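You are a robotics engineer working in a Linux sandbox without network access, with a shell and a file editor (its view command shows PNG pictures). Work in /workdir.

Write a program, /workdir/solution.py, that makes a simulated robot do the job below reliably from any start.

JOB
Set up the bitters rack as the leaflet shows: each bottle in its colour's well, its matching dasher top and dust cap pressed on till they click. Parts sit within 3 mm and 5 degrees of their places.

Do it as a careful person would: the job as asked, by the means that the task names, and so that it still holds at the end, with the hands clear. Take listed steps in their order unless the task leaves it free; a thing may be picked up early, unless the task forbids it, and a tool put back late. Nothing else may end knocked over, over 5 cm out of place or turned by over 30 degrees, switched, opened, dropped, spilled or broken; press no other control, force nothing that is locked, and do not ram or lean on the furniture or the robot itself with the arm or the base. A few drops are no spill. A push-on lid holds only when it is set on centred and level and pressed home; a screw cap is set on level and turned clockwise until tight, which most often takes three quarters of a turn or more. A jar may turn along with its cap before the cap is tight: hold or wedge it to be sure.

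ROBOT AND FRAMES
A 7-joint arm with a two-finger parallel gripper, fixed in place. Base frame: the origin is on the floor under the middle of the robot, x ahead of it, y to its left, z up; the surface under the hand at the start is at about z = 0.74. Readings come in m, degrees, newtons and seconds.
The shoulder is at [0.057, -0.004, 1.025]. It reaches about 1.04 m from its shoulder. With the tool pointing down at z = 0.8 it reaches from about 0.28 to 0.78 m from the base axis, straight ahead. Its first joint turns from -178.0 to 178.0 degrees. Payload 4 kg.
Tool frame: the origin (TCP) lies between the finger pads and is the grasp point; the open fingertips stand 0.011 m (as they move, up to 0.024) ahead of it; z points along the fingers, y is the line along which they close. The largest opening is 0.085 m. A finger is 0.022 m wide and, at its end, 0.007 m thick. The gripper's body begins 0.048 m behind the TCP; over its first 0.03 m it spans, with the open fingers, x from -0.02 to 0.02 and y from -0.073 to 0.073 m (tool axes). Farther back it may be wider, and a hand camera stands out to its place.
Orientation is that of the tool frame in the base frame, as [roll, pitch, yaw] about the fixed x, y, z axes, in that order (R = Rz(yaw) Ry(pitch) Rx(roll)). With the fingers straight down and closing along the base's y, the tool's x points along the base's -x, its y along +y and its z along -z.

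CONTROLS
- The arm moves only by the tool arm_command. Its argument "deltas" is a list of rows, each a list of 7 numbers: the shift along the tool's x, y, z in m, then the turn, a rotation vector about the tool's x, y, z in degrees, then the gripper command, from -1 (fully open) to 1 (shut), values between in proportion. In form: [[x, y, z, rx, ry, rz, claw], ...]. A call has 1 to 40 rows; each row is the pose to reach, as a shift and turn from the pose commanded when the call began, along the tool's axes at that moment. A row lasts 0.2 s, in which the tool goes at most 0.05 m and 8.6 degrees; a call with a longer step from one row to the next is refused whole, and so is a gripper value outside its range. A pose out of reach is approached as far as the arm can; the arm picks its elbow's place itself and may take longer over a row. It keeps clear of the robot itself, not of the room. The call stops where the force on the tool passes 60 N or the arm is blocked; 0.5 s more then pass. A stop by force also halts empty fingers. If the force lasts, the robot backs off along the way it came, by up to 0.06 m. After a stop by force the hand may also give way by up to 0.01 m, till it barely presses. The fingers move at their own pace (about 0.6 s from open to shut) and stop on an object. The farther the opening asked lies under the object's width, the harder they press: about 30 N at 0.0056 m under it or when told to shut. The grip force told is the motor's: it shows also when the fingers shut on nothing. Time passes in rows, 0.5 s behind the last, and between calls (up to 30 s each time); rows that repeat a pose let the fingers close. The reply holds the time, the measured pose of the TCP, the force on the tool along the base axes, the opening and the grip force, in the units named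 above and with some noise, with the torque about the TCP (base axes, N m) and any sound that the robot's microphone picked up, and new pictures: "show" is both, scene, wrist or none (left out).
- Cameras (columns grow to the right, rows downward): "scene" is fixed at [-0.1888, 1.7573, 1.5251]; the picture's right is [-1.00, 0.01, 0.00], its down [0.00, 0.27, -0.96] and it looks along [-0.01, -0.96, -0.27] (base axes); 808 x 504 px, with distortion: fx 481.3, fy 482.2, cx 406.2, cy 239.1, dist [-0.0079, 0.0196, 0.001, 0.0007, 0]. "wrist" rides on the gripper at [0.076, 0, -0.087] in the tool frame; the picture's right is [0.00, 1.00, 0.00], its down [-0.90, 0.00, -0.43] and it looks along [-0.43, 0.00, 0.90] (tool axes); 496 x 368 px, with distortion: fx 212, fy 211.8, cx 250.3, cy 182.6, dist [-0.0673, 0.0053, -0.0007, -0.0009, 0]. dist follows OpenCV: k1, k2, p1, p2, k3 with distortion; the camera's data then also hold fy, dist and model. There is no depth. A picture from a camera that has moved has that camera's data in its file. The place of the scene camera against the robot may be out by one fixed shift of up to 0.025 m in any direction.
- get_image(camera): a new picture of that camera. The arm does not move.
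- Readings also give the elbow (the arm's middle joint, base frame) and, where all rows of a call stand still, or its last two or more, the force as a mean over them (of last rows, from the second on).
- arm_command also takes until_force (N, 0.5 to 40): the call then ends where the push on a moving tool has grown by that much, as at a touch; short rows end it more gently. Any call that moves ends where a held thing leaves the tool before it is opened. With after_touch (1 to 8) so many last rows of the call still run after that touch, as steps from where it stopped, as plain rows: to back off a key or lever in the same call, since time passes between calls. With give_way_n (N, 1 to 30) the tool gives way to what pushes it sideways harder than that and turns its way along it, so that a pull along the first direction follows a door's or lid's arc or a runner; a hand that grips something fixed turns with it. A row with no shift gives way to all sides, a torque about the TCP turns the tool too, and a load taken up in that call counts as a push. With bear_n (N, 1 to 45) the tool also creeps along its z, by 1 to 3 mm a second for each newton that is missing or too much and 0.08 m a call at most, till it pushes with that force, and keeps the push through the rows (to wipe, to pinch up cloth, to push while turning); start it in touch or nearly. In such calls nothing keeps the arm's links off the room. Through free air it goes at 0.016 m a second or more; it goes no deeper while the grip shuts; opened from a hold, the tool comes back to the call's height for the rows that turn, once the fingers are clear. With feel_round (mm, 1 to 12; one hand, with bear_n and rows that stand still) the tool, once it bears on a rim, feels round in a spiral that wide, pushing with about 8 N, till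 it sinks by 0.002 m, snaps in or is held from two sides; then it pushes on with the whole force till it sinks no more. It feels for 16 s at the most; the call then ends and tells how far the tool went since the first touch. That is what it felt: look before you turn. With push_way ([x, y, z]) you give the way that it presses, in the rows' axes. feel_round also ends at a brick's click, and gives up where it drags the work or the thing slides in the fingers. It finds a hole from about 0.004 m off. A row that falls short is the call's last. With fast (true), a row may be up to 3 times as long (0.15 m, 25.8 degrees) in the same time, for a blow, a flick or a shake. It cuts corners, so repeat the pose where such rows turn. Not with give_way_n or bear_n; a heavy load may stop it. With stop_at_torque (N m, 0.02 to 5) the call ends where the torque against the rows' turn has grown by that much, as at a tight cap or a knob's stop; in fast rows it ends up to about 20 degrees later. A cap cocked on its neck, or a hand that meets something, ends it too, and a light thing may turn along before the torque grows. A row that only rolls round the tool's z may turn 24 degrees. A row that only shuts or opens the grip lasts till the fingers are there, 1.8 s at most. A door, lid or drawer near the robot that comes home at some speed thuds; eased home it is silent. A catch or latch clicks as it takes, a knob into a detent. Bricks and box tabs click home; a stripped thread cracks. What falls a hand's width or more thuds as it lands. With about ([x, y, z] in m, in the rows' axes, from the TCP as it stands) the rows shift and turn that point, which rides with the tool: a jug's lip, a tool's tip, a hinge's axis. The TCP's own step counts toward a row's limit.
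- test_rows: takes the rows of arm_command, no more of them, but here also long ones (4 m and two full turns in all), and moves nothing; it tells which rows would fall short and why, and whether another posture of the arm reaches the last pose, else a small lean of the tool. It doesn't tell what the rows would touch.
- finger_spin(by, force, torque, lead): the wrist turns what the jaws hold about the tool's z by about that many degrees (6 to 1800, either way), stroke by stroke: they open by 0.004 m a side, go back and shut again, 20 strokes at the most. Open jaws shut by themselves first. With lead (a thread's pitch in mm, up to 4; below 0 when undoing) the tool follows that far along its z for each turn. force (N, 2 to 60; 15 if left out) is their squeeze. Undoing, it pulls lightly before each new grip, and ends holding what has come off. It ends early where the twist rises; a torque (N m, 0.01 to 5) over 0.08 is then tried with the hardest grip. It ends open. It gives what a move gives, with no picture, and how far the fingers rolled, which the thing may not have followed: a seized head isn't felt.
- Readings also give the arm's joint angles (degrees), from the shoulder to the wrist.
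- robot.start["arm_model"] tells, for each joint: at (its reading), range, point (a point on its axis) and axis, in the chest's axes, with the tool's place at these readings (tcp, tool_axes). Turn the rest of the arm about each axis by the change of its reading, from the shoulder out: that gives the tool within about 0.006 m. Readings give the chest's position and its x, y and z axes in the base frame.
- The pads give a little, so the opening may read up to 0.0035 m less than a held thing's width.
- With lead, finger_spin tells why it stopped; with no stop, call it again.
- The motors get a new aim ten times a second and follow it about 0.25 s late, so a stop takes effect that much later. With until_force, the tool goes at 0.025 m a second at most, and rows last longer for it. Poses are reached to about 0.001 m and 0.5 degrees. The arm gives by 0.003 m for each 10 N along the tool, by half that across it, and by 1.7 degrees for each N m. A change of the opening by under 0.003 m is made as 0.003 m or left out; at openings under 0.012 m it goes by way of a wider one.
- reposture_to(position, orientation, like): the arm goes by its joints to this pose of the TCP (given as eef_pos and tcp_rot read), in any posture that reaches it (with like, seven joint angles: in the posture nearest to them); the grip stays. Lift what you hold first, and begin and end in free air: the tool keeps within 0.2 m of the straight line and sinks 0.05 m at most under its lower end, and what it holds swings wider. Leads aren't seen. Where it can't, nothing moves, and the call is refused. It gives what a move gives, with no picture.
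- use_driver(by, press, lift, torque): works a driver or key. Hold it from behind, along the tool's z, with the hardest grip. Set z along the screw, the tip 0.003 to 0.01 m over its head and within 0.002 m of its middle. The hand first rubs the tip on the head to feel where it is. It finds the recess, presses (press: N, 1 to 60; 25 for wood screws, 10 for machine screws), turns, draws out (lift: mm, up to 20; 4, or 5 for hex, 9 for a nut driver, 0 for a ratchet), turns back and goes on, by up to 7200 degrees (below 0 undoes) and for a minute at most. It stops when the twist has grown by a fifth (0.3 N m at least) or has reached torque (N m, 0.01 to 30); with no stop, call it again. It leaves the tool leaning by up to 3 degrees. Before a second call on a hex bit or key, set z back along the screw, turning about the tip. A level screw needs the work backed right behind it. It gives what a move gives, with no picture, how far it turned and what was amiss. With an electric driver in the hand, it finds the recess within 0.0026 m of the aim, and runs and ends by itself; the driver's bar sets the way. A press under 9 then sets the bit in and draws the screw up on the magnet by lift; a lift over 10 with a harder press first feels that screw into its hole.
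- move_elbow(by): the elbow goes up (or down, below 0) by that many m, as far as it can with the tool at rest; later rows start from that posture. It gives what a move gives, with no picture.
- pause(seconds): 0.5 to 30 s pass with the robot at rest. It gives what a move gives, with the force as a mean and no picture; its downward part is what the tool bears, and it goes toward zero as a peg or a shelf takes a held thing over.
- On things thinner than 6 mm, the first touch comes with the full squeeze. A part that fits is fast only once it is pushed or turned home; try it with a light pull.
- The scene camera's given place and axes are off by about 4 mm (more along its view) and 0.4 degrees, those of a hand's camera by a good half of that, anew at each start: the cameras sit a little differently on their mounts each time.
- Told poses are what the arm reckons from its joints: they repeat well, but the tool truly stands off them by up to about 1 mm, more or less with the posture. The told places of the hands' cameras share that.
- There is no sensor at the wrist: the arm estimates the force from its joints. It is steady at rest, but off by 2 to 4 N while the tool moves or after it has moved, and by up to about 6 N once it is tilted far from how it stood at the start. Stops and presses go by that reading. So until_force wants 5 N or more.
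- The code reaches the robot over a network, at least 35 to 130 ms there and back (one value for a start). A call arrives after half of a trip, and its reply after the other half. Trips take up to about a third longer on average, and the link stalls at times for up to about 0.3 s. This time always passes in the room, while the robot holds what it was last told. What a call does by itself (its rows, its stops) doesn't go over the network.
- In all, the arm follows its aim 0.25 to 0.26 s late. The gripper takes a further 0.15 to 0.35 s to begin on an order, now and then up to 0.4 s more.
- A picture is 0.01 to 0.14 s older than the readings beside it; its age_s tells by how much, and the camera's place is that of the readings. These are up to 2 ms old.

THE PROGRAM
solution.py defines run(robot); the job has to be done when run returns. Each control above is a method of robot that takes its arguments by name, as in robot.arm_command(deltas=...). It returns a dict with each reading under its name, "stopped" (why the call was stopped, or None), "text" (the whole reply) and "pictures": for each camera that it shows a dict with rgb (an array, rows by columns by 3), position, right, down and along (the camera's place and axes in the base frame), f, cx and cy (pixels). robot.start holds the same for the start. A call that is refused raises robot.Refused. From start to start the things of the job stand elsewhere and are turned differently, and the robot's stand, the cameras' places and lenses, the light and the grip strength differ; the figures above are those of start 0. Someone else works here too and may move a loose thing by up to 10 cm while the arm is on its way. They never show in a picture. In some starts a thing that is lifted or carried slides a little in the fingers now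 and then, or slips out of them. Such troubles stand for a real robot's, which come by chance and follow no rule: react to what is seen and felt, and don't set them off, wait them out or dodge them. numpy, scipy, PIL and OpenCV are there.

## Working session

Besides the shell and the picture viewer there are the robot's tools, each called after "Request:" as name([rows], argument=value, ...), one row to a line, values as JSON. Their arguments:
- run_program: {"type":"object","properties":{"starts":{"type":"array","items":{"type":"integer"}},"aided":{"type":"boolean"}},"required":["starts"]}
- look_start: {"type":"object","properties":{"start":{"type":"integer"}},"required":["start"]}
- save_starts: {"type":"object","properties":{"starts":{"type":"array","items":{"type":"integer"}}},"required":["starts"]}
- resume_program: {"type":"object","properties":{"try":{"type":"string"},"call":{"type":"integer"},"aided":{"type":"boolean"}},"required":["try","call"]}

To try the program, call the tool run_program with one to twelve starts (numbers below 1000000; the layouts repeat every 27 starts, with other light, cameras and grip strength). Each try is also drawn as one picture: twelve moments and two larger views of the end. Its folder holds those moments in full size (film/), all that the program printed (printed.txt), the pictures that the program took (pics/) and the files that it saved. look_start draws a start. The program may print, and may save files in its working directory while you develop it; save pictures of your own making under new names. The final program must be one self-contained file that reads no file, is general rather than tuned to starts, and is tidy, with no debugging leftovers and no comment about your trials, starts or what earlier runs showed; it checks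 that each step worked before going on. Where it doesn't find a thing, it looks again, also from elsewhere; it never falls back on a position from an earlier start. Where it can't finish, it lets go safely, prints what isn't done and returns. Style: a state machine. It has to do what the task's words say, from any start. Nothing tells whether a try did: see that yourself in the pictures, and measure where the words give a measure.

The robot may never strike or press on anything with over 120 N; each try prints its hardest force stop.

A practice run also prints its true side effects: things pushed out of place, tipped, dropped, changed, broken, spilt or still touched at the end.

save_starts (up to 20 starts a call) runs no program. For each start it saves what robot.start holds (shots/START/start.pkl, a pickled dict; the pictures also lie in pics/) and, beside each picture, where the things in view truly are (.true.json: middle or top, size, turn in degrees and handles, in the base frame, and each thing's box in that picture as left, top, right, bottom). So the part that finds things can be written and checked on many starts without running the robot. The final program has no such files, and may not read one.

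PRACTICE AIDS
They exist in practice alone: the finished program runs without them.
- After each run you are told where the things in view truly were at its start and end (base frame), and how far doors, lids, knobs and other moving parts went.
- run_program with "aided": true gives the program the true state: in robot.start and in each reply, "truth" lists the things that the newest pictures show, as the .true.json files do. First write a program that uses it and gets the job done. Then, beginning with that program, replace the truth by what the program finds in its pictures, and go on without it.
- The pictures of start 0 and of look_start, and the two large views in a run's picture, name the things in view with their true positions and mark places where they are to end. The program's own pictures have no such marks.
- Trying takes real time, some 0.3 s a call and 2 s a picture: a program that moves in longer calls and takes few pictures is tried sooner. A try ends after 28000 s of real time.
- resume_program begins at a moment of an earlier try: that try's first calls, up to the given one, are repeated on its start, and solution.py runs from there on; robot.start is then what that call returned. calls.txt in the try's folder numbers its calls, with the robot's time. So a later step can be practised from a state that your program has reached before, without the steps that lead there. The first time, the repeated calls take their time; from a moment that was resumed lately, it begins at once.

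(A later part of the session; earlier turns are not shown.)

```bash
cd /workdir && cat src/c_view.py
```

```text
# ---------------------------------------------------------------------------- pictures

COLOURS = ("purple", "yellow", "green", "orange")
WOOD_CHROMA = np.array([0.25, -0.39])  # the table's log(red / green) and log(blue / green)


def ramp(value, zero, one):
    return np.clip((value - zero) / (one - zero), 0, 1)


def chroma(rgb):
    """Log colour ratios and brightness of a picture."""
    soft = cv2.GaussianBlur(rgb.astype(np.float32), (0, 0), 0.7)
    log = np.log(soft + 4)
    return log[..., ::2] - log[..., 1:2], soft.max(-1)


def colour_cast(pictures):
    """The camera's tint, taken from the table, which fills most of the bright pixels."""
    ratios, bright = chroma(np.vstack([picture["rgb"] for picture in pictures]))
    wood = (bright > np.percentile(bright, 70)) & (ratios[..., 0] - ratios[..., 1] > 0.25)
    return (np.median(ratios[wood], 0) - WOOD_CHROMA).astype(np.float32)


def material_maps(rgb, cast):
    """For each material, how much each pixel looks like it (0 to 1)."""
    ratios, bright = chroma(rgb)
    u, v = np.moveaxis(ratios - cast, -1, 0)
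    level = bright / np.percentile(bright, 85)
    dim, lit = ramp(level, 0.55, 0.2), ramp(bright, 8, 16)
    maps = {
        "purple": ramp(v, -0.2, 0.1) * ramp(u, 0.17, 0.3) * lit,
        "yellow": ramp(v + 0.25 * dim, -0.6, -1.0) * ramp(u + 0.1 * v, 0.52, 0.4) * lit,
        "green": ramp(u, 0.08, -0.14) * ramp(v, -0.2, -0.35) * lit,
        "orange": ramp(v + 0.15 * dim, -0.5, -0.75) * ramp(u + 0.1 * v - 0.15 * dim, 0.38, 0.55) * lit,
        "white": ramp(u - v, 0.48, 0.36) * ramp(level, 0.3, 0.5),
        "brown": ramp(u + 0.6 * v, 0.06, 0.16) * ramp(level, 0.85, 0.7)}
    maps["wood"] = (ramp(np.abs(u + 0.6 * v), 0.14, 0.07) * ramp(np.abs(v + 0.48), 0.26, 0.18)
                    * ramp(level, 0.3, 0.5))
    return maps


def edge_map(rgb):
    """The colour gradient's tensor (xx, xy, yy), relative to the brightness nearby."""
    image = cv2.GaussianBlur(rgb.astype(np.float32), (0, 0), 0.6)
    scale = 8 * (cv2.GaussianBlur(image.mean(-1), (0, 0), 4) + 25)[..., None]
    gx, gy = (cv2.Sobel(image, -1, dx, 1 - dx) / scale for dx in (1, 0))
    return np.stack([(gx * gx).sum(-1), (gx * gy).sum(-1), (gy * gy).sum(-1)], -1)


def sample(image, pixels, method=cv2.INTER_LINEAR):
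    if not pixels.size:
        return np.zeros(pixels.shape[:-1] + image.shape[2:])
    flat = pixels.reshape(-1, pixels.shape[-2], 2).astype(np.float32)
    return cv2.remap(image, flat, None, method).reshape(pixels.shape[:-1] + image.shape[2:])


def mounted(correction):
    """The camera's place and axes in the tool frame, given a shift (m) and a turn (degrees)."""
    spin = Rotation.from_rotvec(correction[..., 3:], degrees=True).as_matrix()
    return CAMERA_AT + correction[..., :3], spin @ CAMERA_AXES


class View:
    """A picture of the wrist camera, prepared for fitting."""

    def __init__(self, shot, cast, correction):
        picture, self.tool_p, self.tool_R, self.opening = shot
        self.focal = np.array([picture["f"], picture.get("fy", picture["f"])], np.float32)
        self.centre = np.array([picture["cx"], picture["cy"]], np.float32)
        self.distortion = [float(k) for k in picture.get("dist", np.zeros(5))]
        self.maps = material_maps(picture["rgb"], cast)
        self.edges = edge_map(picture["rgb"])
        self.mount(correction)

    def mount(self, correction):
        at, axes = mounted(correction)
        self.eye, self.axes = self.tool_p + self.tool_R @ at, self.tool_R @ axes
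        self.open = np.zeros(self.edges.shape[:2], np.float32)
        self.open[3:-3, 3:-3] = 1
        for cloud in hand_solids(self.opening):
            self.cover(cloud @ self.tool_R.T + self.tool_p)

    def cover(self, points):
        """Marks what a convex solid hides."""
        local = (points - self.eye) @ self.axes
        local = local[np.hypot(local[:, 0], local[:, 1]) < 2.0 * local[:, 2]]
        if len(local):
            cv2.fillConvexPoly(self.open, cv2.convexHull(np.int32(self.pixels(local).round())), 0)

    def pixels(self, local):
        """Projects points given in the camera's frame."""
        depth = np.maximum(local[..., 2], 0.48 * np.hypot(local[..., 0], local[..., 1]) + 1e-6)
        x, y = local[..., 0] / depth, local[..., 1] / depth
        k1, k2, p1, p2, k3 = self.distortion
        r2 = x * x + y * y
        grow = 1 + r2 * (k1 + r2 * (k2 + r2 * k3)) + 2 * (p1 * y + p2 * x)
        return np.stack([x * grow + p2 * r2, y * grow + p1 * r2], -1) * self.focal + self.centre

    def project(self, points):
        return self.pixels((points - self.eye) @ self.axes)

    def sees(self, points):
        return sample(self.open, self.project(points)) > 0.99

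    def ray(self, pixel):
        flat = (pixel - self.centre) / self.focal
        for _ in range(12):
            flat = flat + (pixel - self.pixels(np.r_[flat, 1])) / self.focal
        return self.axes @ np.r_[flat, 1]

    def spots(self, colour):
        """The ray to each patch of a colour, with the patch's area at unit distance."""
        patch = (self.maps[colour] * self.open > 0.5).astype(np.uint8)
        _, _, stats, middles = cv2.connectedComponentsWithStats(patch)
        return [(self.ray(middle), area / self.focal.prod())
                for middle, area in zip(middles[1:], stats[1:, cv2.CC_STAT_AREA]) if area >= 10]


# ---------------------------------------------------------------------------- fitting

TERM_WEIGHTS = np.array([1.0, 0.3])  # of edges and of material, in a fit's score


@dataclass
class Sketch:
    """What a thing should look like in one view, as points in the thing's own frame."""
    view: View
    edges: np.ndarray
    tangents: np.ndarray
    edge_weights: np.ndarray
    material: str
    probes: np.ndarray
    probe_weights: np.ndarray  # above 0 where the material should show, below 0 where not
    seen: np.ndarray  # the shares of the edges and of the material that nothing hides

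    def terms(self, p, R, camera=None):
        """How well the edges and the material agree with the picture, for many poses."""
        eye, axes = camera or (self.view.eye, self.view.axes)
        origin = rotated(transposed(axes), p - eye)[:, None].astype(np.float32)
        spin = (transposed(R) @ axes).astype(np.float32)
        local = self.edges @ spin + origin
        pixels = self.view.pixels(local)
        step = self.view.pixels(local + 1e-3 * self.tangents @ spin) - pixels
        tx, ty = step[..., 0], step[..., 1]
        xx, xy, yy = np.moveaxis(sample(self.view.edges, pixels, cv2.INTER_CUBIC), -1, 0)
        across = ((xx - yy) * (ty * ty - tx * tx) - 4 * xy * tx * ty) / (tx * tx + ty * ty + 1e-9)
        sharp = np.sqrt(np.maximum(across, 0))
        shown = sample(self.view.maps[self.material], self.view.pixels(self.probes @ spin + origin))
        return np.stack([(sharp / (sharp + 0.15)) @ self.edge_weights, shown @ self.probe_weights], -1)


def sketch(view, p, R, edges, tangents, material, probes, inside, hidden=None):
    """Makes a sketch from those points that the view shows; None if they are too few."""
    def visible(points):
        world = points @ R.T + p
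        return view.sees(world) & (True if hidden is None else ~hidden(world, view.eye))

    length = np.linalg.norm(np.cross(tangents @ R.T, unit(edges @ R.T + p - view.eye)), axis=1)
    on, probed = visible(edges), visible(probes)
    seen = np.array([length[on].sum() / length.sum(), probed[inside].sum() / (inside.sum() + 5)])
    if seen[0] < 0.15:
        return None
    inside = inside[probed]
    weights = np.where(inside, 1 / max(inside.sum(), 1), -1 / max((~inside).sum(), 1))
    return Sketch(view, np.float32(edges[on]), np.float32(tangents[on]), length[on] / length[on].sum(),
                  material, np.float32(probes[probed]), weights, seen)


def climb(score, start, spread, rounds=10, count=80):
    """Maximises a function of many rows at once, by the cross-entropy method."""
    random = np.random.default_rng(0)
    mean, root = np.array(start, float), np.diag(np.array(spread, float))
    for _ in range(rounds):
        half = random.standard_normal((count // 2, len(mean))) @ root.T
        trials = mean + np.vstack([half, -half])
        best = trials[np.argsort(-score(trials))[:count // 6]]
        scatter = (best - mean).T @ (best - mean) / len(best)
        root = np.linalg.cholesky(0.3 * root @ root.T + 0.7 * scatter + 1e-16 * np.eye(len(mean)))
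        mean = best.mean(0)
    return mean


def freedoms(shifts=(), turns=()):
    """Rows of shift (m) and turn (degrees): the ways in which a pose is in doubt, and how much."""
    return np.array([np.r_[v, 0, 0, 0] for v in shifts] + [np.r_[0, 0, 0, v] for v in turns], float)


def level_freedoms(shift, yaw=None):
    return freedoms(shift * np.eye(3)[:2], [] if yaw is None else [yaw * UP])


def displaced(p, R, moves, pivot=None):
    spin = Rotation.from_rotvec(moves[..., 3:], degrees=True).as_matrix()
    pivot = p if pivot is None else pivot
    return pivot + spin @ (p - pivot) + moves[..., :3], spin @ R


@dataclass
class Fit:
    p: np.ndarray
    R: np.ndarray
    edges: float = 0.0
    material: float = 0.0

    @property
    def score(self):
        return TERM_WEIGHTS @ [self.edges, self.material]

    @property
    def good(self):
        return self.edges > 0.25 and self.material > 0.25 and self.score > 0.4


def refine(model, views, p, R, moves, material, hidden=None, pivot=None, pull=0.0, passes=(1.0, 0.3), rounds=8):
    """Fits a model's pose to the views; `pull` draws it toward the pose given."""
    def pose(x):
        return displaced(p, R, x @ moves, pivot)

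    def terms(x):
        poses = pose(x)
        return sum(s.seen * s.terms(*poses) for s in sketches) / (sum(s.seen for s in sketches) + [0, 0.03])

    def score(x):
        return terms(x) @ TERM_WEIGHTS - pull * np.log1p(x * x).sum(1)

    offset = np.zeros(len(moves))
    for spread in passes:
        sketches = [s for s in (model.sketch(view, *pose(offset), material, hidden) for view in views) if s]
        if not sketches:
            return Fit(p, R)
        offset = climb(score, offset, [spread] * len(moves), rounds, 30 * len(moves))
    return Fit(*pose(offset), *terms(offset[None])[0])


def circle(centre, radius, count):
    """Points and tangents of a level circle."""
    angles = np.arange(count) * 360 / count
    return np.asarray(centre) + radius * heading(angles), heading(angles + 90)


def segment(a, b, count):
    a, b = np.array(a, float), np.array(b, float)
    return a + np.linspace(0.04, 0.96, count)[:, None] * (b - a), np.tile(unit(b - a), (count, 1))


def joined(curves):
    return tuple(np.vstack(column) for column in zip(*curves))


class Shape:
    """A part that is round about its z, which points up once the part is in its place."""

    def __init__(self, name, profile, rings, coloured, spacing, rests):
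        self.name, self.coloured, self.spacing = name, np.array(coloured) / 1e3, spacing / 1e3
        self.rests = [(rise, height / 1e3) for rise, height in rests]
        self.heights, self.radii = np.array(profile, float).T / 1e3
        self.low, self.high, self.girth = self.heights[0], self.heights[-1], self.radii.max()
        self.extent = np.hypot(self.heights, self.radii).max()
        self.rings = joined([circle([0, 0, h / 1e3], r / 1e3, int(6.3 * r / spacing) + 6) for h, r in rings])

    def radius(self, h):
        return np.interp(h, self.heights, self.radii, left=0, right=0)

    def surface(self, p, R):
        """Points all over the part, at a pose."""
        rings = [circle(h * UP, r, 12)[0] for h, r in zip(self.heights, self.radii)]
        return np.vstack(rings) @ R.T + p

    def distance(self, local):
        """From points to the part, taken as a stack of cylinders."""
        r, h = np.hypot(local[..., :1], local[..., 1:2]), local[..., 2:]
        tall = np.diff(self.heights) > 1e-4
        low, high = self.heights[:-1][tall], self.heights[1:][tall]
        out, past = r - np.maximum(self.radii[:-1], self.radii[1:])[tall], np.maximum(low - h, h - high)
        return (np.hypot(np.maximum(out, 0), np.maximum(past, 0)) + np.minimum(np.maximum(out, past), 0)).min(-1)

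    def first_hit(self, points, eye):
        """Where the sight lines through points enter the part: how far past the point, and how high."""
        share = np.linspace(-1, 0.6, 100)
        ahead = (0.6 * share ** 3 + 0.4 * share) * (self.high - self.low)
        walk = points[:, None] + ahead[:, None] * unit(points - eye)[:, None]
        within = np.hypot(walk[..., 0], walk[..., 1]) < self.radius(walk[..., 2]) - 2e-4
        first, hit = within.argmax(1), within.any(1)
        return np.where(hit, ahead[first], np.inf), np.where(hit, walk[np.arange(len(points)), first, 2], np.inf)

    def outline(self, eye):
        """The silhouette and the rings that are visible from a point."""
        h = np.arange(self.low + self.spacing / 2, self.high, self.spacing)
        r, slope = self.radius(h), (self.radius(h + 1e-4) - self.radius(h - 1e-4)) / 2e-4
        cosine = (r + slope * (eye[2] - h)) / (np.hypot(eye[0], eye[1]) + 1e-9)
        h, r, slope, cosine = (a[np.abs(cosine) < 1] for a in (h, r, slope, cosine))
        curves = [self.rings]
        for side in (-1, 1):
            out = heading(bearing(eye) + side * np.degrees(np.arccos(cosine)))
            curves.append((r[:, None] * out + h[:, None] * UP, unit(slope[:, None] * out + UP)))
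        points, tangents = joined(curves)
        visible = self.first_hit(points, eye)[0] > -1e-3
        return points[visible], tangents[visible]

    def sketch(self, view, p, R, colour, hidden=None):
        eye = (view.eye - p) @ R
        edges, tangents = self.outline(eye)
        rim = np.abs(edges[:, 2] - self.coloured.mean()) < np.ptp(self.coloured) / 2 + 1e-4
        across = unit(np.cross(tangents[rim], edges[rim] - eye)) * np.linalg.norm(eye) / view.focal[0]
        probes = np.vstack([edges[rim][i::2] + side * gap * across[i::2]
                            for i, gap in enumerate((1.5, 3.5)) for side in (-1, 1)])
        height = self.first_hit(probes, eye)[1]
        inside = (height >= self.coloured[0]) & (height <= self.coloured[1])
        return sketch(view, p, R, edges, tangents, colour, probes, inside, hidden)


# Profiles and rings are (height, radius) in mm. Rests are the ways in which a part stays on a level
# surface: the rise of its axis in degrees, and the height of its colour's middle in mm.
BOTTLE = Shape("bottle", [(0, 22), (2, 23.4), (80, 23.4), (86, 21.6), (94, 16.2), (103, 11.8), (128, 11.8)],
               rings=[(9, 23.4), (80, 23.4), (127.7, 11.9), (127.7, 7.8)], coloured=(9, 80), spacing=3.5,
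               rests=[(90, 44.5), (0, 23.4)])
TOP = Shape("dasher top", [(-22, 6), (-18, 7.5), (-6.01, 7.5), (-6, 13), (6, 13), (6.01, 4), (20, 4), (30, 2.5)],
            rings=[(-22, 6), (-6, 7.5), (-6, 13), (6, 13), (6, 4), (30, 2.5)], coloured=(-6, 6), spacing=1.8,
            rests=[(0, 13), (24, 14.3), (-23, 14.3)])
CAP = Shape("dust cap", [(0, 8), (26, 8), (28.5, 6.5), (30, 3)],
            rings=[(0, 8), (0, 5), (27, 7.5)], coloured=(0, 30), spacing=1.8, rests=[(90, 15), (0, 8)])
```

```bash
cd /workdir && cat src/d_world.py
```

```text
# ---------------------------------------------------------------------------- the table's things

TABLE_Z = 0.74
WELL_FLOOR_Z = 0.75


def box_distance(local, half):
    over = np.abs(local) - half
    return np.linalg.norm(np.maximum(over, 0), axis=-1) + np.minimum(over.max(-1), 0)


class Tray:
    """A box with a row of four round holes. Its frame lies on its top, with x toward its back."""

    def __init__(self, depth, length, height, material, pitch, hole_radius, hole_x):
        self.half = np.array([depth, length, height]) / 2
        self.height, self.material, self.extent = height, material, np.linalg.norm(self.half * [1, 1, 2])
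        self.holes = np.array([[hole_x, k * pitch, 0] for k in (-1.5, -0.5, 0.5, 1.5)])
        corners = self.half * [[-1, -1, 0], [-1, 1, 0], [1, 1, 0], [1, -1, 0]]
        sides = [segment(a, b, int(np.linalg.norm(b - a) / 0.008))
                 for a, b in zip(corners, np.roll(corners, -1, 0))]
        self.border, along = joined(sides)
        self.outward = np.cross(UP, along)
        rings = [circle(hole, hole_radius, int(900 * hole_radius) + 6) for hole in self.holes]
        self.curves = joined(sides + rings)

    def sketch(self, view, p, R, material, hidden=None):
        facing = np.sum(self.outward * ((view.eye - p) @ R - self.border), axis=1) > 0
        beside = self.border + 0.005 * self.outward - np.outer(facing, self.height * UP)
        probes = np.vstack([self.border - 0.005 * self.outward, beside])
        inside = np.arange(len(probes)) < len(beside)
        return sketch(view, p, R, *self.curves, material, probes, inside, hidden)

    def pattern(self, x, y):
        """Where its material and where the table show from above."""
        outside = np.maximum(np.abs(x) - self.half[0], np.abs(y) - self.half[1])
        return outside < 0, (outside > 0) & (outside < 0.025)

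    def distance(self, local):
        return box_distance(local + self.half[2] * UP, self.half)


class Leaflet:
    """A board that leans back. Its frame lies in the middle of its lower edge."""
    height, material, extent = 0.0, "white", 0.4
    half = np.array([0.0965, 0.21, 0.1325])
    rise = np.array([0.186, 0, 0.265])

    def __init__(self):
        ends = self.half * [[0, -1, 0], [0, 1, 0]]
        self.curves = joined([segment(*ends, 40)] + [segment(end, end + self.rise, 15) for end in ends])
        self.probes = np.vstack([segment(*ends, 40)[0] + shift for shift in (0.025 * self.rise, [-0.012, 0, 0])])

    def sketch(self, view, p, R, material, hidden=None):
        return sketch(view, p, R, *self.curves, material, self.probes, np.arange(80) < 40, hidden)

    def pattern(self, x, y):
        along, end = np.abs(y) < self.half[1], np.abs(np.abs(y) - self.half[1] - 0.03) < 0.03
        return along & (x > 0) & (x < 0.04), (along & (x < 0) & (x > -0.03)) | (end & (np.abs(x) < 0.03))

    def distance(self, local):
        face = local @ unit(self.rise[::-1] * [-1, 0, 1]) - 0.004
        return np.maximum(box_distance(local - self.half * [1, 0, 1], self.half), face)


RACK = Tray(0.080, 0.305, 0.040, "brown", pitch=0.074, hole_radius=0.0247, hole_x=0.0)
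BLOCK = Tray(0.110, 0.200, 0.022, "white", pitch=0.048, hole_radius=0.0084, hole_x=0.025)
LEAFLET = Leaflet()


class Mosaic:
    """The views laid together on a level plane."""
    cell = 0.005

    def __init__(self, views, z):
        x, y = np.meshgrid(np.arange(-0.4, 1.2, self.cell), np.arange(-1.1, 1.1, self.cell), indexing="ij")
        self.points = np.stack([x, y, np.full_like(x, z)], -1)
        self.views = [(view, view.project(self.points)) for view in views]
        self.count = sum(sample(view.open, pixels) for view, pixels in self.views) + 1e-3

    def layer(self, material):
        total = sum(sample(view.maps[material] * view.open, pixels) for view, pixels in self.views)
        return np.float32(total / self.count)

    def match(self, model):
        """The pose at which a model's pattern fits best, with its back away from the robot."""
        own, wood = self.layer(model.material), self.layer("wood")
        span = np.arange(-56, 57) * self.cell
        offsets = np.stack(np.meshgrid(span, span, [0], indexing="ij"), -1)[:, :, 0]
        found = []
        for yaw in range(-180, 180, 5):
            local = offsets @ turn(2, yaw)
            inside, around = (np.float32(m / m.sum()) for m in model.pattern(local[..., 0], local[..., 1]))
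            score = cv2.filter2D(own - wood, -1, inside) + cv2.filter2D(wood - own, -1, around)
            score[self.points @ heading(yaw) <= 0] = 0
            best = np.unravel_index(score.argmax(), score.shape)
            found.append((score[best], yaw, self.points[best]))
        score, yaw, p = max(found, key=lambda match: match[0])
        return score, p, turn(2, yaw)


def find_fixture(model, views):
    score, p, R = Mosaic(views, TABLE_Z + model.height).match(model)
    if score < 0.9:
        return None
    return refine(model, views, p, R, level_freedoms(0.008, 2.0), model.material, passes=(1, 0.5, 0.2))


def pad_sketch(views):
    """The edges of the open finger pads, which stand still in all views."""
    blend = copy.copy(views[0])
    blend.edges = np.mean([view.edges for view in views], axis=0)
    x, tip, rear = 0.00975, 0.0088, -0.0262
    curves = []
    for side in (-1, 1):
        face, seam, back = side * (blend.opening / 2 + np.array([-0.0001, 0.0027, 0.0077]))
        curves += [segment([x, face, tip], [x, back, tip], 10), segment([x, face, tip], [-x, face, tip], 12),
                   segment([-x, face, tip], [-x, face, rear], 16), segment([x, seam, tip], [x, seam, rear], 14),
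                   segment([x, back, tip], [x, back, rear], 14), segment([x, seam, rear], [x, back, rear], 8)]
    edges, tangents = np.float32(joined(curves))
    return Sketch(blend, edges, tangents, np.full(len(edges), 1 / len(edges)), "wood", edges[:1], np.zeros(1), None)


def calibrate(views, trays):
    """The shift and turn of the camera on its mount at which the pads and the trays fit all views."""
    scale = np.repeat([0.002, 0.25], 3)
    moves = level_freedoms(0.002, 0.3)
    pads = pad_sketch(views)
    sketches = [[s for s in (model.sketch(view, fit.p, fit.R, model.material) for view in views) if s]
                for model, fit in trays]

    def pad_score(x):
        return pads.terms(np.zeros(3), np.eye(3), mounted(x * scale))[:, 0]

    def score(x):
        at, axes = mounted(x[:, :6] * scale)
        total = 4 * pad_score(x[:, :6]) - 0.004 * np.sum(x[:, :6] ** 2, axis=1)
        for i, (_, fit) in enumerate(trays):
            pose = displaced(fit.p, fit.R, x[:, 6 + 3 * i:9 + 3 * i] @ moves)
            for s in sketches[i]:
                camera = s.view.tool_p + at @ s.view.tool_R.T, s.view.tool_R @ axes
                total += s.seen[0] * s.terms(*pose, camera)[:, 0]
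        return total

    shift = climb(lambda x: pad_score(np.c_[x, 0 * x]), np.zeros(3), np.full(3, 1.5), count=3000)
    start = np.r_[shift, np.zeros(3 + 3 * len(trays))]
    spread = np.r_[0.25, 0.25, 0.25, np.ones(len(start) - 3)]
    return climb(score, start, spread, rounds=20, count=240)[:6] * scale


@dataclass(eq=False)
class Part:
    shape: Shape
    colour: str
    base: "Part" = None  # what it belongs on; None for a bottle
    p: np.ndarray = None  # None while its place is unknown
    R: np.ndarray = None
    trace: np.ndarray = None  # where it was before it went missing
    done: bool = False
    tries: int = 0
    searches: int = 0

    def __str__(self):
        return f"{self.colour} {self.shape.name}"

    @property
    def axis(self):
        return self.R[:, 2]

    @property
    def middle(self):
        return self.p + self.shape.coloured.mean() * self.axis

    def lose(self, trace):
        self.p, self.trace, self.done, self.searches = None, trace, False, 0


SEATS = {TOP: 0.134, CAP: 0.006}  # how far a part's origin lies above its base's
USUAL_SCORE = {BOTTLE: 0.8, TOP: 0.65, CAP: 0.8}


class World:
    """What is known to stand on the table."""

    def __init__(self):
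        self.fixtures = {}
        self.wells = {}
        self.table = np.zeros((0, 3))
        self.bare = np.zeros((0, 3))
        self.parts = []
        for colour in COLOURS:
            base = None
            for shape in (BOTTLE, TOP, CAP):
                base = Part(shape, colour, base)
                self.parts.append(base)

    def stack(self, colour):
        return [part for part in self.parts if part.colour == colour]

    def home(self, part):
        """Where a part's origin belongs."""
        if part.base:
            return part.base.p + SEATS[part.shape] * UP
        rack = self.fixtures[RACK]
        return np.r_[(rack.p + rack.R @ RACK.holes[self.wells[part.colour]])[:2], WELL_FLOOR_Z]

    def is_home(self, part):
        if part.p is None or (part.base and not part.base.done):
            return False
        return np.linalg.norm(part.p - self.home(part)) < 0.005 and angle_between(part.axis, UP) < 6

    def solids(self, without=()):
        fixtures = [(model, fit.p, fit.R) for model, fit in self.fixtures.items() if model not in without]
        return fixtures + [(part.shape, part.p, part.R) for part in self.parts
                           if part.p is not None and part not in without]

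    def distance(self, points, without=(), within=0.06):
        """From each point to the nearest thing; the table itself does not count."""
        flat = points.reshape(-1, 3)
        nearest = np.full(len(flat), within)
        for model, p, R in self.solids(without):
            offset = flat - p
            near = np.einsum("ij,ij->i", offset, offset) < (model.extent + within) ** 2
            nearest[near] = np.minimum(nearest[near], model.distance(offset[near] @ R))
        return nearest.reshape(points.shape[:-1])

    def shade(self, *without):
        """A test of which points other things hide from an eye."""
        def hidden(points, eye):
            steps = np.r_[0.004:0.05:0.006, 0.05:0.2:0.012]
            walk = points[:, None] + steps[:, None] * unit(eye - points)[:, None]
            return (self.distance(walk, without, within=0.005) < 0).any(1)
        return hidden

    def refit(self, model, views):
        old = self.fixtures[model]
        fit = refine(model, views, old.p, old.R, level_freedoms(0.0015, 0.3), model.material,
                     self.shade(model), pull=0.002)
        if fit.edges > 0.15:
            self.fixtures[model] = fit

    def map_table(self, views):
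        """Notes where the table lies, and where it is bare for a hand's width all round."""
        mosaic = Mosaic(views, TABLE_Z)
        wood, grid = mosaic.layer("wood"), np.s_[::4, ::4]
        self.table = mosaic.points[grid][cv2.blur(wood, (9, 9))[grid] > 0.5]
        self.bare = mosaic.points[grid][cv2.erode(cv2.blur(wood, (9, 9)), np.ones((23, 23)))[grid] > 0.5]

    def read_labels(self, views):
        """Gives each colour the well that has a label of that colour in front of it."""
        rack = self.fixtures[RACK]
        patch = np.array([[0, y, z] for y in np.linspace(-0.025, 0.025, 9) for z in (-0.012, -0.02, -0.028)])
        votes = np.zeros((4, 4))
        for side in (-1, 1):
            for i, hole in enumerate(RACK.holes):
                points = (patch + hole + [side * RACK.half[0], 0, 0]) @ rack.R.T + rack.p
                for view in views:
                    facing = max(0, side * unit(view.eye - points[0]) @ rack.R[:, 0])
                    votes[:, i] += [facing * sample(view.maps[colour] * view.open, view.project(points)).mean()
                                    for colour in COLOURS]
        rows, wells = linear_sum_assignment(votes, maximize=True)
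        if np.sort(votes[rows, wells])[1] > 0.15:
            self.wells = dict(zip(COLOURS, wells))

    def floor(self, p):
        """The height of the level surface under a point."""
        for tray in (RACK, BLOCK):
            if tray in self.fixtures:
                fit = self.fixtures[tray]
                local = (p - fit.p) @ fit.R
                if tray is RACK and np.hypot(*(local - tray.holes)[:, :2].T).min() < 0.015:
                    return WELL_FLOOR_Z
                if np.all(np.abs(local[:2]) < tray.half[:2]):
                    return TABLE_Z + tray.height
        return TABLE_Z

    def explains(self, part, eye, ray):
        """Tells whether a patch of the part's colour belongs to some other known thing."""
        walk = eye + np.linspace(0, 1, 150)[:, None] * ray * (TABLE_Z - eye[2]) / ray[2]
        for other in self.stack(part.colour):
            if other is not part and other.p is not None:
                if other.shape.distance((walk - other.p) @ other.R).min() < 0.002:
                    return True
        leaflet = self.fixtures.get(LEAFLET)
        return leaflet is not None and LEAFLET.distance((walk - leaflet.p) @ leaflet.R).min() < 0

    @staticmethod
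    def shown(part, points, view):
        """How much of a part's colour a view shows where it would be, were its middle at these points."""
        near = 0.9 * part.shape.girth * unit((view.eye - points) * [1, 1, 0])
        probes = np.stack([points, points + near, points + near - 0.3 * np.ptp(part.shape.coloured) * UP])
        return sample(view.maps[part.colour] * view.open, view.project(probes)).max(0)

    def places(self, part, views):
        """Points over the table at which the views agree on the part's colour, the likeliest first."""
        shape, found = part.shape, []
        full = 2 * shape.girth * max(np.ptp(shape.coloured), 1.6 * shape.girth)
        levels = (TABLE_Z, WELL_FLOOR_Z, TABLE_Z + BLOCK.height, TABLE_Z + RACK.height)
        for view in views:
            for ray, area in view.spots(part.colour):
                if ray[2] > -0.2 or self.explains(part, view.eye, ray):
                    continue
                for level, (_, height) in itertools.product(levels, shape.rests[:2]):
                    depth = (level + height - view.eye[2]) / ray[2]
                    point = view.eye + depth * ray
                    if (0.06 < area * depth ** 2 / np.linalg.norm(ray) / full < 1.8 and self.floor(point) == level
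                            and np.any(np.linalg.norm(self.table - point, axis=1) < 0.12)
                            and (shape is BOTTLE or self.distance(point, [part]) > 0.003)):
                        found.append(point)
        if not found:
            return []
        points, hidden = np.array(found), self.shade(part)
        seen = np.array([view.sees(points) & ~hidden(points, view.eye) for view in views])
        shown = np.array([self.shown(part, points, view) for view in views])
        agreement = (shown * seen).sum(0) / (seen.sum(0) + 0.5)
        chosen = []
        for i in np.argsort(-agreement):
            if agreement[i] > max(0.2, 0.4 * agreement.max()):
                if all(np.linalg.norm(points[i] - p) > 1.5 * shape.girth for p in chosen):
                    chosen.append(points[i])
        return chosen[:4]

    def polish(self, part, views, p, R, shift=0.002):
        """Fits a resting part from a pose that is nearly right."""
        moves = level_freedoms(shift, None if R[2, 2] > 0.99 else 3)
        return refine(part.shape, views, p, R, moves, part.colour, self.shade(part))

    def fit_at(self, part, point, views):
        """The resting pose near a point that fits the views best."""
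        def quality(view):
            return (0.1 + self.shown(part, point[None], view)[0]) / np.linalg.norm(view.eye - point)

        shape, views, fits = part.shape, sorted(views, key=quality, reverse=True)[:3], []
        for rise, height in shape.rests:
            middle = np.r_[point[:2], self.floor(point) + height]
            for yaw in [0] if rise == 90 else range(0, 360, 20):
                R = turn(2, yaw) @ turn(1, 90 - rise)
                fits.append(refine(shape, views[:2], middle - shape.coloured.mean() * R[:, 2], R,
                                   level_freedoms(0.3 * shape.girth, None if rise == 90 else 7), part.colour,
                                   pivot=middle, passes=(1.0,), rounds=6 if rise == 90 else 3))
            if rise == 90 and fits[0].score > 0.72:
                break
        fits.sort(key=lambda fit: -fit.score)
        return max((self.polish(part, views, fit.p, fit.R) for fit in fits[:4]), key=lambda fit: fit.score)

    def find(self, views):
        """Looks all over the views for the missing parts; of two that claim one place, the likelier gets it."""
        for shapes in ([BOTTLE], [TOP, CAP]):
            claims = []
            for part in self.parts:
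                if part.p is None and part.shape in shapes:
                    fits = [self.fit_at(part, point, views) for point in self.places(part, views)]
                    if part.base and part.base.done:
                        fits.append(self.polish(part, views, self.home(part), np.eye(3)))
                    claims += [(fit.score - USUAL_SCORE[part.shape], part, fit) for fit in fits if fit.good]
            for _, part, fit in sorted(claims, key=lambda claim: -claim[0]):
                middle = fit.p + part.shape.coloured.mean() * fit.R[:, 2]
                if part.p is None and self.distance(middle, [RACK, part.base]) > 0.002:
                    part.p, part.R = fit.p, fit.R

    def observe(self, part, view):
        """Measures a loose part anew, near where it was; tells whether it is still there."""
        fits = [self.polish(part, [view], part.p, part.R)]
        if not self.is_home(part):
            fits.append(self.fit_at(part, part.middle, [view]))
        fit = max(fits, key=lambda fit: fit.score)
        if fit.good:
            part.p, part.R = fit.p, fit.R
        return fit.good

    def missing_from(self, view):
        """The parts whose places the view shows to be empty."""
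        gone = []
        for part in self.parts:
            if part.p is not None and np.linalg.norm(part.middle - view.eye) < 0.45:
                drawn = part.shape.sketch(view, part.p, part.R, part.colour, self.shade(part))
                if drawn and drawn.seen.min() > 0.6 and drawn.terms(part.p[None], part.R[None])[0, 1] < 0.1:
                    gone.append(part)
        return gone
```

```bash
cd /workdir && cat src/e_plan.py
```

```text
# ---------------------------------------------------------------------------- planning

@dataclass
class Hold:
    """A place at which the fingers can take a part, from all sides."""
    heights: tuple  # the lowest that a finger may go, and the highest that the contact may lie
    width: float
    bite: float  # from the contact to the fingertips
    spare: float  # how much of the bite may be given up to keep the fingertips off the table
    leans: tuple = (0, 130)  # between the fingers and the part's axis
    cost: float = 0.0
    final: bool = True  # whether the part can go home while it is held so


@dataclass
class Handling:
    depth: float  # how far the part goes into its place
    hover: float  # the gap at which the camera sees both the part and its place
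    lean: float  # the best angle between the fingers and the part's axis
    holds: list
    crown: float = None  # the height of the face on which it is pressed home
    straddle: float = None  # the opening with which it is pressed


HANDLING = {
    BOTTLE: Handling(0.030, 0.020, 0, [
        Hold((0.104, 0.122), 0.0236, 0.012, 0.0, (0, 50)),
        Hold((0.068, 0.068), 0.0468, 0.016, 0.008, (60, 120))]),
    TOP: Handling(0.016, 0.040, 70, [
        Hold((-0.005, 0.007), 0.026, 0.009, 0.004, (50, 130)),
        Hold((-0.019, -0.019), 0.015, 0.006, 0.003, (50, 130), 3.0, False),
        Hold((-0.023, -0.023), 0.015, 0.003, 0.004, (50, 130), 3.2, False),
        Hold((0.021, 0.021), 0.008, 0.007, 0.003, (50, 130), 3.0, False)], crown=0.006, straddle=0.0136),
    CAP: Handling(0.024, 0.025, 0, [
        Hold((0.009, 0.021), 0.016, 0.008, 0.005)], crown=0.030, straddle=0.0)}
GAPS = ((0.012, 0.0), (0.007, 0.2), (0.004, 0.6), (0.0025, 1.2))  # between a finger and the part, with its cost
STAND_OFF = 0.04  # the last stretch to a part is straight down
YAWS = turn(2, np.arange(0, 360, 15))
SPINS = np.vstack([YAWS, turn(2, [-7, 7, 173, 187])])


@dataclass
class Plan:
    """How a part is to be held, and where and how turned it is to be put down."""
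    part: Part
    hold: Hold
    contact: np.ndarray  # between the pads, in the part's frame
    grip_p: np.ndarray  # the tool's pose in the part's frame
    grip_R: np.ndarray
    cost: float
    opening: float = FULL_OPENING
    release: float = FULL_OPENING
    q: np.ndarray = None
    spot: np.ndarray = None  # a place on the table; None when the part goes home
    goal_R: np.ndarray = None
    resting: np.ndarray = None  # how the part lay before it was taken

    def tool_at(self, p, R):
        return p + R @ self.grip_p, R @ self.grip_R

    def part_at(self, tool_p, tool_R):
        R = tool_R @ self.grip_R.T
        return tool_p - R @ self.grip_p, R

    def regrip(self, tool_p, tool_R, p, R):
        self.grip_p, self.grip_R = (tool_p - p) @ R, R.T @ tool_R


def grips(part):
    """All the ways to hold a part."""
    def all_round(height, frame, hold, cost):
        p = height * UP - (fingertip_reach(hold.width) - hold.bite) * frame[:, 2]
        if shape.distance(hand_body(hold.width + 0.002)[0] @ frame.T + p).min() < 0:
            return []
        return [Plan(part, hold, height * UP, yaw @ p, yaw @ frame, cost + hold.cost) for yaw in SPINS]

    shape, handling, found = part.shape, HANDLING[part.shape], []
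    for hold, lean in itertools.product(handling.holds, range(-130, 131, 10)):
        if hold.leans[0] <= abs(lean) <= hold.leans[1]:
            low, high = hold.heights
            corner = hold.bite * max(np.cos(np.radians(lean)), 0) + 0.011 * abs(np.sin(np.radians(lean)))
            cost = abs(abs(lean) - handling.lean) / 30 + max(0, -lean) / 60
            found += all_round(min(low + corner, high), tool_frame(0, lean), hold, cost)
    if shape is not BOTTLE:
        endwise = Hold((), shape.high - shape.low, 0.7 * shape.girth, 0.003, cost=4.0, final=False)
        for side in (-90, 90):
            found += all_round((shape.low + shape.high) / 2, turn(0, side) @ turn(1, 90), endwise, 0)
    return found


class Planner:
    """Chooses grips, places and routes that the arm can reach without touching anything."""

    def __init__(self, kin, world):
        self.kin, self.world = kin, world

    def level(self):
        """A height that clears all parts, wherever someone may have moved them."""
        tops = [part.p[2] + part.shape.high for part in self.world.parts if part.p is not None]
        return max([TABLE_Z + BOTTLE.high] + tops) + 0.025

    def above(self, p, R, rise):
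        """The tool's place that much higher, drawn toward the shoulder as far as its reach needs."""
        p = p + rise * UP
        wrist = p - self.kin.hand * R[..., 2] - self.kin.shoulder
        span = 0.975 * (self.kin.upper + self.kin.fore)
        excess = np.hypot(wrist[..., 0], wrist[..., 1]) - np.sqrt(np.maximum(span ** 2 - wrist[..., 2] ** 2, 0))
        return p - np.maximum(excess, 0)[..., None] * unit(wrist * [1, 1, 0])

    @staticmethod
    def height(p, R, opening):
        """The highest level surface that the hand clears at each pose."""
        points, room = hand_body(opening)
        return (p[:, 2:] + R[:, 2] @ points.T - room).min(1)

    def hand_room(self, p, R, opening, without=()):
        points, room = hand_body(opening)
        return (self.world.distance(p[:, None] + points @ transposed(R), without, within=0.03) - room).min(1)

    def arm_room(self, q):
        tcp, R, elbow, wrist = self.kin.forward(q)
        links = np.concatenate([np.linspace(elbow, wrist, 8), np.linspace(wrist, tcp - 0.13 * R[..., 2], 6)])
        return np.minimum(self.world.distance(links, within=0.1), links[..., 2] - TABLE_Z).min(0) - 0.055

    def rate(self, p, R, rise, width, without):
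        """For tool poses: the cost of working there and rising from there, the opening, and the joints."""
        column = np.stack([p, p + STAND_OFF * UP, self.above(p, R, max(rise, STAND_OFF))])
        q, slack = self.kin.inverse(column, np.stack([R] * 3))
        floor = self.height(p, R, width) - TABLE_Z
        able = np.flatnonzero((slack.min(0) > 3) & (np.ptp(q, axis=0).max(1) < 70) & (floor > 0.001))
        cost, opening = np.full(len(p), np.inf), np.zeros(len(p))
        if len(able):
            p, R, between = p[able], R[able], column[1:, able].mean(0)
            overhead = np.minimum(self.hand_room(between, R, width + 0.02, without), self.arm_room(q[0, able]))
            strain = ramp(slack.min(0), 15, 3) + 2 * ramp(np.abs(q[..., 5]).min(0), 22, 5)
            for gap, price in GAPS:
                wide = min(width + 2 * gap, FULL_OPENING)
                room = np.minimum(self.hand_room(p, R, wide, without), overhead)
                trial = np.where(room > 0.0012, price + strain[able] + 2 * ramp(room, 0.012, 0.001), np.inf)
                opening[able] = np.where(trial < cost[able], wide, opening[able])
                cost[able] = np.minimum(trial, cost[able])
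        return cost, opening, q[0]

    def own(self, part):
        """The things that the fingers may come close to when they take a part."""
        return [part, part.base] if self.world.is_home(part) else [part]

    def picks(self, part):
        """The grips with which a part can be taken where it is, the best first."""
        found = []
        rise = self.level() - part.shape.surface(part.p, part.R)[:, 2].min()
        for hold, plans in itertools.groupby(grips(part), lambda plan: plan.hold):
            plans = list(plans)
            p, R = map(np.array, zip(*[plan.tool_at(part.p, part.R) for plan in plans]))
            sunk = np.maximum(self.world.floor(part.middle) + 0.0015 - self.height(p, R, hold.width), 0)
            back = sunk / np.maximum(-R[:, 2, 2], 0.1)
            fit = np.flatnonzero((np.abs(R[:, 2, 1]) < 0.3) & (R[:, 2, 2] < -0.2) & (back <= hold.spare))
            rates = self.rate((p - back[:, None] * R[..., 2])[fit], R[fit], rise, hold.width, self.own(part))
            for i, cost, opening, q in zip(fit, *rates):
                if np.isfinite(cost):
                    plan = plans[i]
                    found.append(replace(plan, grip_p=plan.grip_p - back[i] * plan.grip_R[:, 2],
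                                         cost=plan.cost + cost + 200 * back[i], opening=opening, q=q))
        return sorted(found, key=lambda plan: plan.cost)

    def finish(self, plan, goal, frames):
        """Completes a plan with the best of several turns of the part at a goal; None if none will do."""
        part = plan.part
        p, R = plan.tool_at(goal, frames)
        rise = self.level() - part.shape.surface(goal, frames[0])[:, 2].min()
        own = [part] if plan.spot is not None else [part, part.base]
        cost, opening, q = self.rate(p, R, rise, plan.hold.width, own)
        cost += np.abs(q - plan.q).max(1) / 150
        best = cost.argmin()
        if np.isfinite(cost[best]):
            return replace(plan, cost=plan.cost + cost[best], goal_R=frames[best], release=opening[best])
        return None

    def homeward(self, plan, upright=np.eye(3)):
        if not plan.hold.final:
            return None
        return self.finish(replace(plan, spot=None), self.world.home(plan.part), YAWS @ upright)

    def aside(self, plan, resting):
        """Completes a plan with a free spot on the table, where the part lies as it does in `resting`."""
        bare, shape = self.world.bare, plan.part.shape
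        free = self.world.distance(bare + 0.013 * UP, [plan.part], within=0.11)
        awkward = np.abs(np.linalg.norm(bare - self.kin.shoulder * [1, 1, 0] - TABLE_Z * UP, axis=1) - 0.47)
        price = 4 * awkward - 10 * free + 0.5 * np.linalg.norm(bare - self.kin.forward(plan.q)[0], axis=1)
        for spot in bare[np.argsort(price)[:12:3]]:
            spot = spot - shape.surface(np.zeros(3), resting)[:, 2].min() * UP
            done = self.finish(replace(plan, spot=spot), spot, YAWS @ resting)
            if done:
                return done
        return None

    def plan_home(self, picks):
        """The best way from where a part is straight to its home."""
        best, hopeless = None, set()
        for plan in picks:
            if best and plan.cost > best.cost - 0.3:
                break
            lean = (plan.hold.width, *plan.grip_R[2].round(3))
            if lean not in hopeless:
                done = self.homeward(plan)
                if done is None:
                    hopeless.add(lean)
                elif best is None or done.cost < best.cost:
                    best = done
        return best

    def plan_aside(self, picks):
        """The best way to a spot from which the part is easy to take."""
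        plans = (self.aside(plan, plan.part.R) for plan in picks[:6])
        return next((plan for plan in plans if plan), None)

    def plan(self, part):
        picks = self.picks(part)
        direct = self.plan_home(picks)
        detour = None if direct and direct.cost < 4 else self.plan_aside(picks)
        if detour:
            detour.cost += 3
        return min((plan for plan in (direct, detour) if plan), key=lambda plan: plan.cost, default=None)

    def hemmed_in(self, part):
        """Tells whether a top will be out of the fingers' reach once the bottles stand in the rack."""
        rack = self.world.fixtures[RACK]
        if RACK.distance((part.p - rack.p) @ rack.R) > 0.08:
            return False
        later = copy.copy(self.world)
        later.parts = [replace(other, p=later.home(other), R=np.eye(3)) if other.shape is BOTTLE else other
                       for other in later.parts]
        picks = Planner(self.kin, later).picks(part)
        return not picks or picks[0].cost > 4

    def next_move(self, due):
        """The best plan for one of the parts that are due, or for one that has to go aside first."""
        loose = [part for part in self.world.parts
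                 if part.p is not None and not part.done and part not in due and part.tries < 2]
        if due[0].shape is BOTTLE:
            for part in loose:
                if self.hemmed_in(part) and (plan := self.plan_aside(self.picks(part))):
                    return plan
        plans = [plan for part in due if (plan := self.plan(part))]
        if plans:
            return min(plans, key=lambda plan: plan.cost + plan.part.tries)
        for part in loose:
            if any(np.linalg.norm(part.p - other.p) < 0.1 for other in due):
                if plan := self.plan_aside(self.picks(part)):
                    return plan
        return None

    def still_free(self, plan, p, R):
        """Tells whether a grasp that was planned at a pose holds for the part's newest pose."""
        now_p, now_R = plan.tool_at(plan.part.p, plan.part.R)
        if np.linalg.norm(now_p - p) > 0.012 or np.linalg.norm(rotation_vector(R.T @ now_R)) > 12:
            return False
        return self.hand_room(now_p[None], now_R[None], plan.opening, self.own(plan.part))[0] > 0

    def route(self, start, end, load):
        """Joint angles on the way between two postures, over the parts and clear of the leaflet."""
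        routes = []
        for lift, bend in ((0, 0), (0, -8), (-10, 5), (0, -16), (-20, 15), (-10, -12), (-30, 25), (0, -30)):
            via = (start + end) / 2
            via += [0, lift, 0, bend, 0, -(lift + bend) * np.cos(np.radians(via[4])), 0]
            via = np.clip(via, self.kin.low + 2, self.kin.high - 2)
            path = np.vstack([np.linspace(start, via, 12, endpoint=False), np.linspace(via, end, 13)])
            p, R = self.kin.forward(path)[:2]
            low = lowest_point(p, R, load)
            sag = low.min() - min(self.level(), low[0], low[-1]) + 0.008
            room = min(self.world.distance(p[:, None] + load @ transposed(R)).min(), self.arm_room(path).min())
            routes.append((min(sag, room - 0.012, 0), path))
            if routes[-1][0] == 0:
                break
        return self.legs(max(routes, key=lambda route: route[0])[1])

    def legs(self, path):
        """Splits a joint path into stretches that are straight for the joints and nearly so for the tool."""
        p = self.kin.forward(path)[0]
        bow = np.linalg.norm(p - np.linspace(p[0], p[-1], len(p)), axis=1).max()
        kink = np.abs(path - np.linspace(path[0], path[-1], len(p))).max()
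        if len(p) < 3 or (bow < 0.16 and kink < 1 and p[:, 2].min() > min(p[0, 2], p[-1, 2]) - 0.035):
            return [path[-1]]
        half = len(path) // 2
        return self.legs(path[:half + 1]) + self.legs(path[half:])
```

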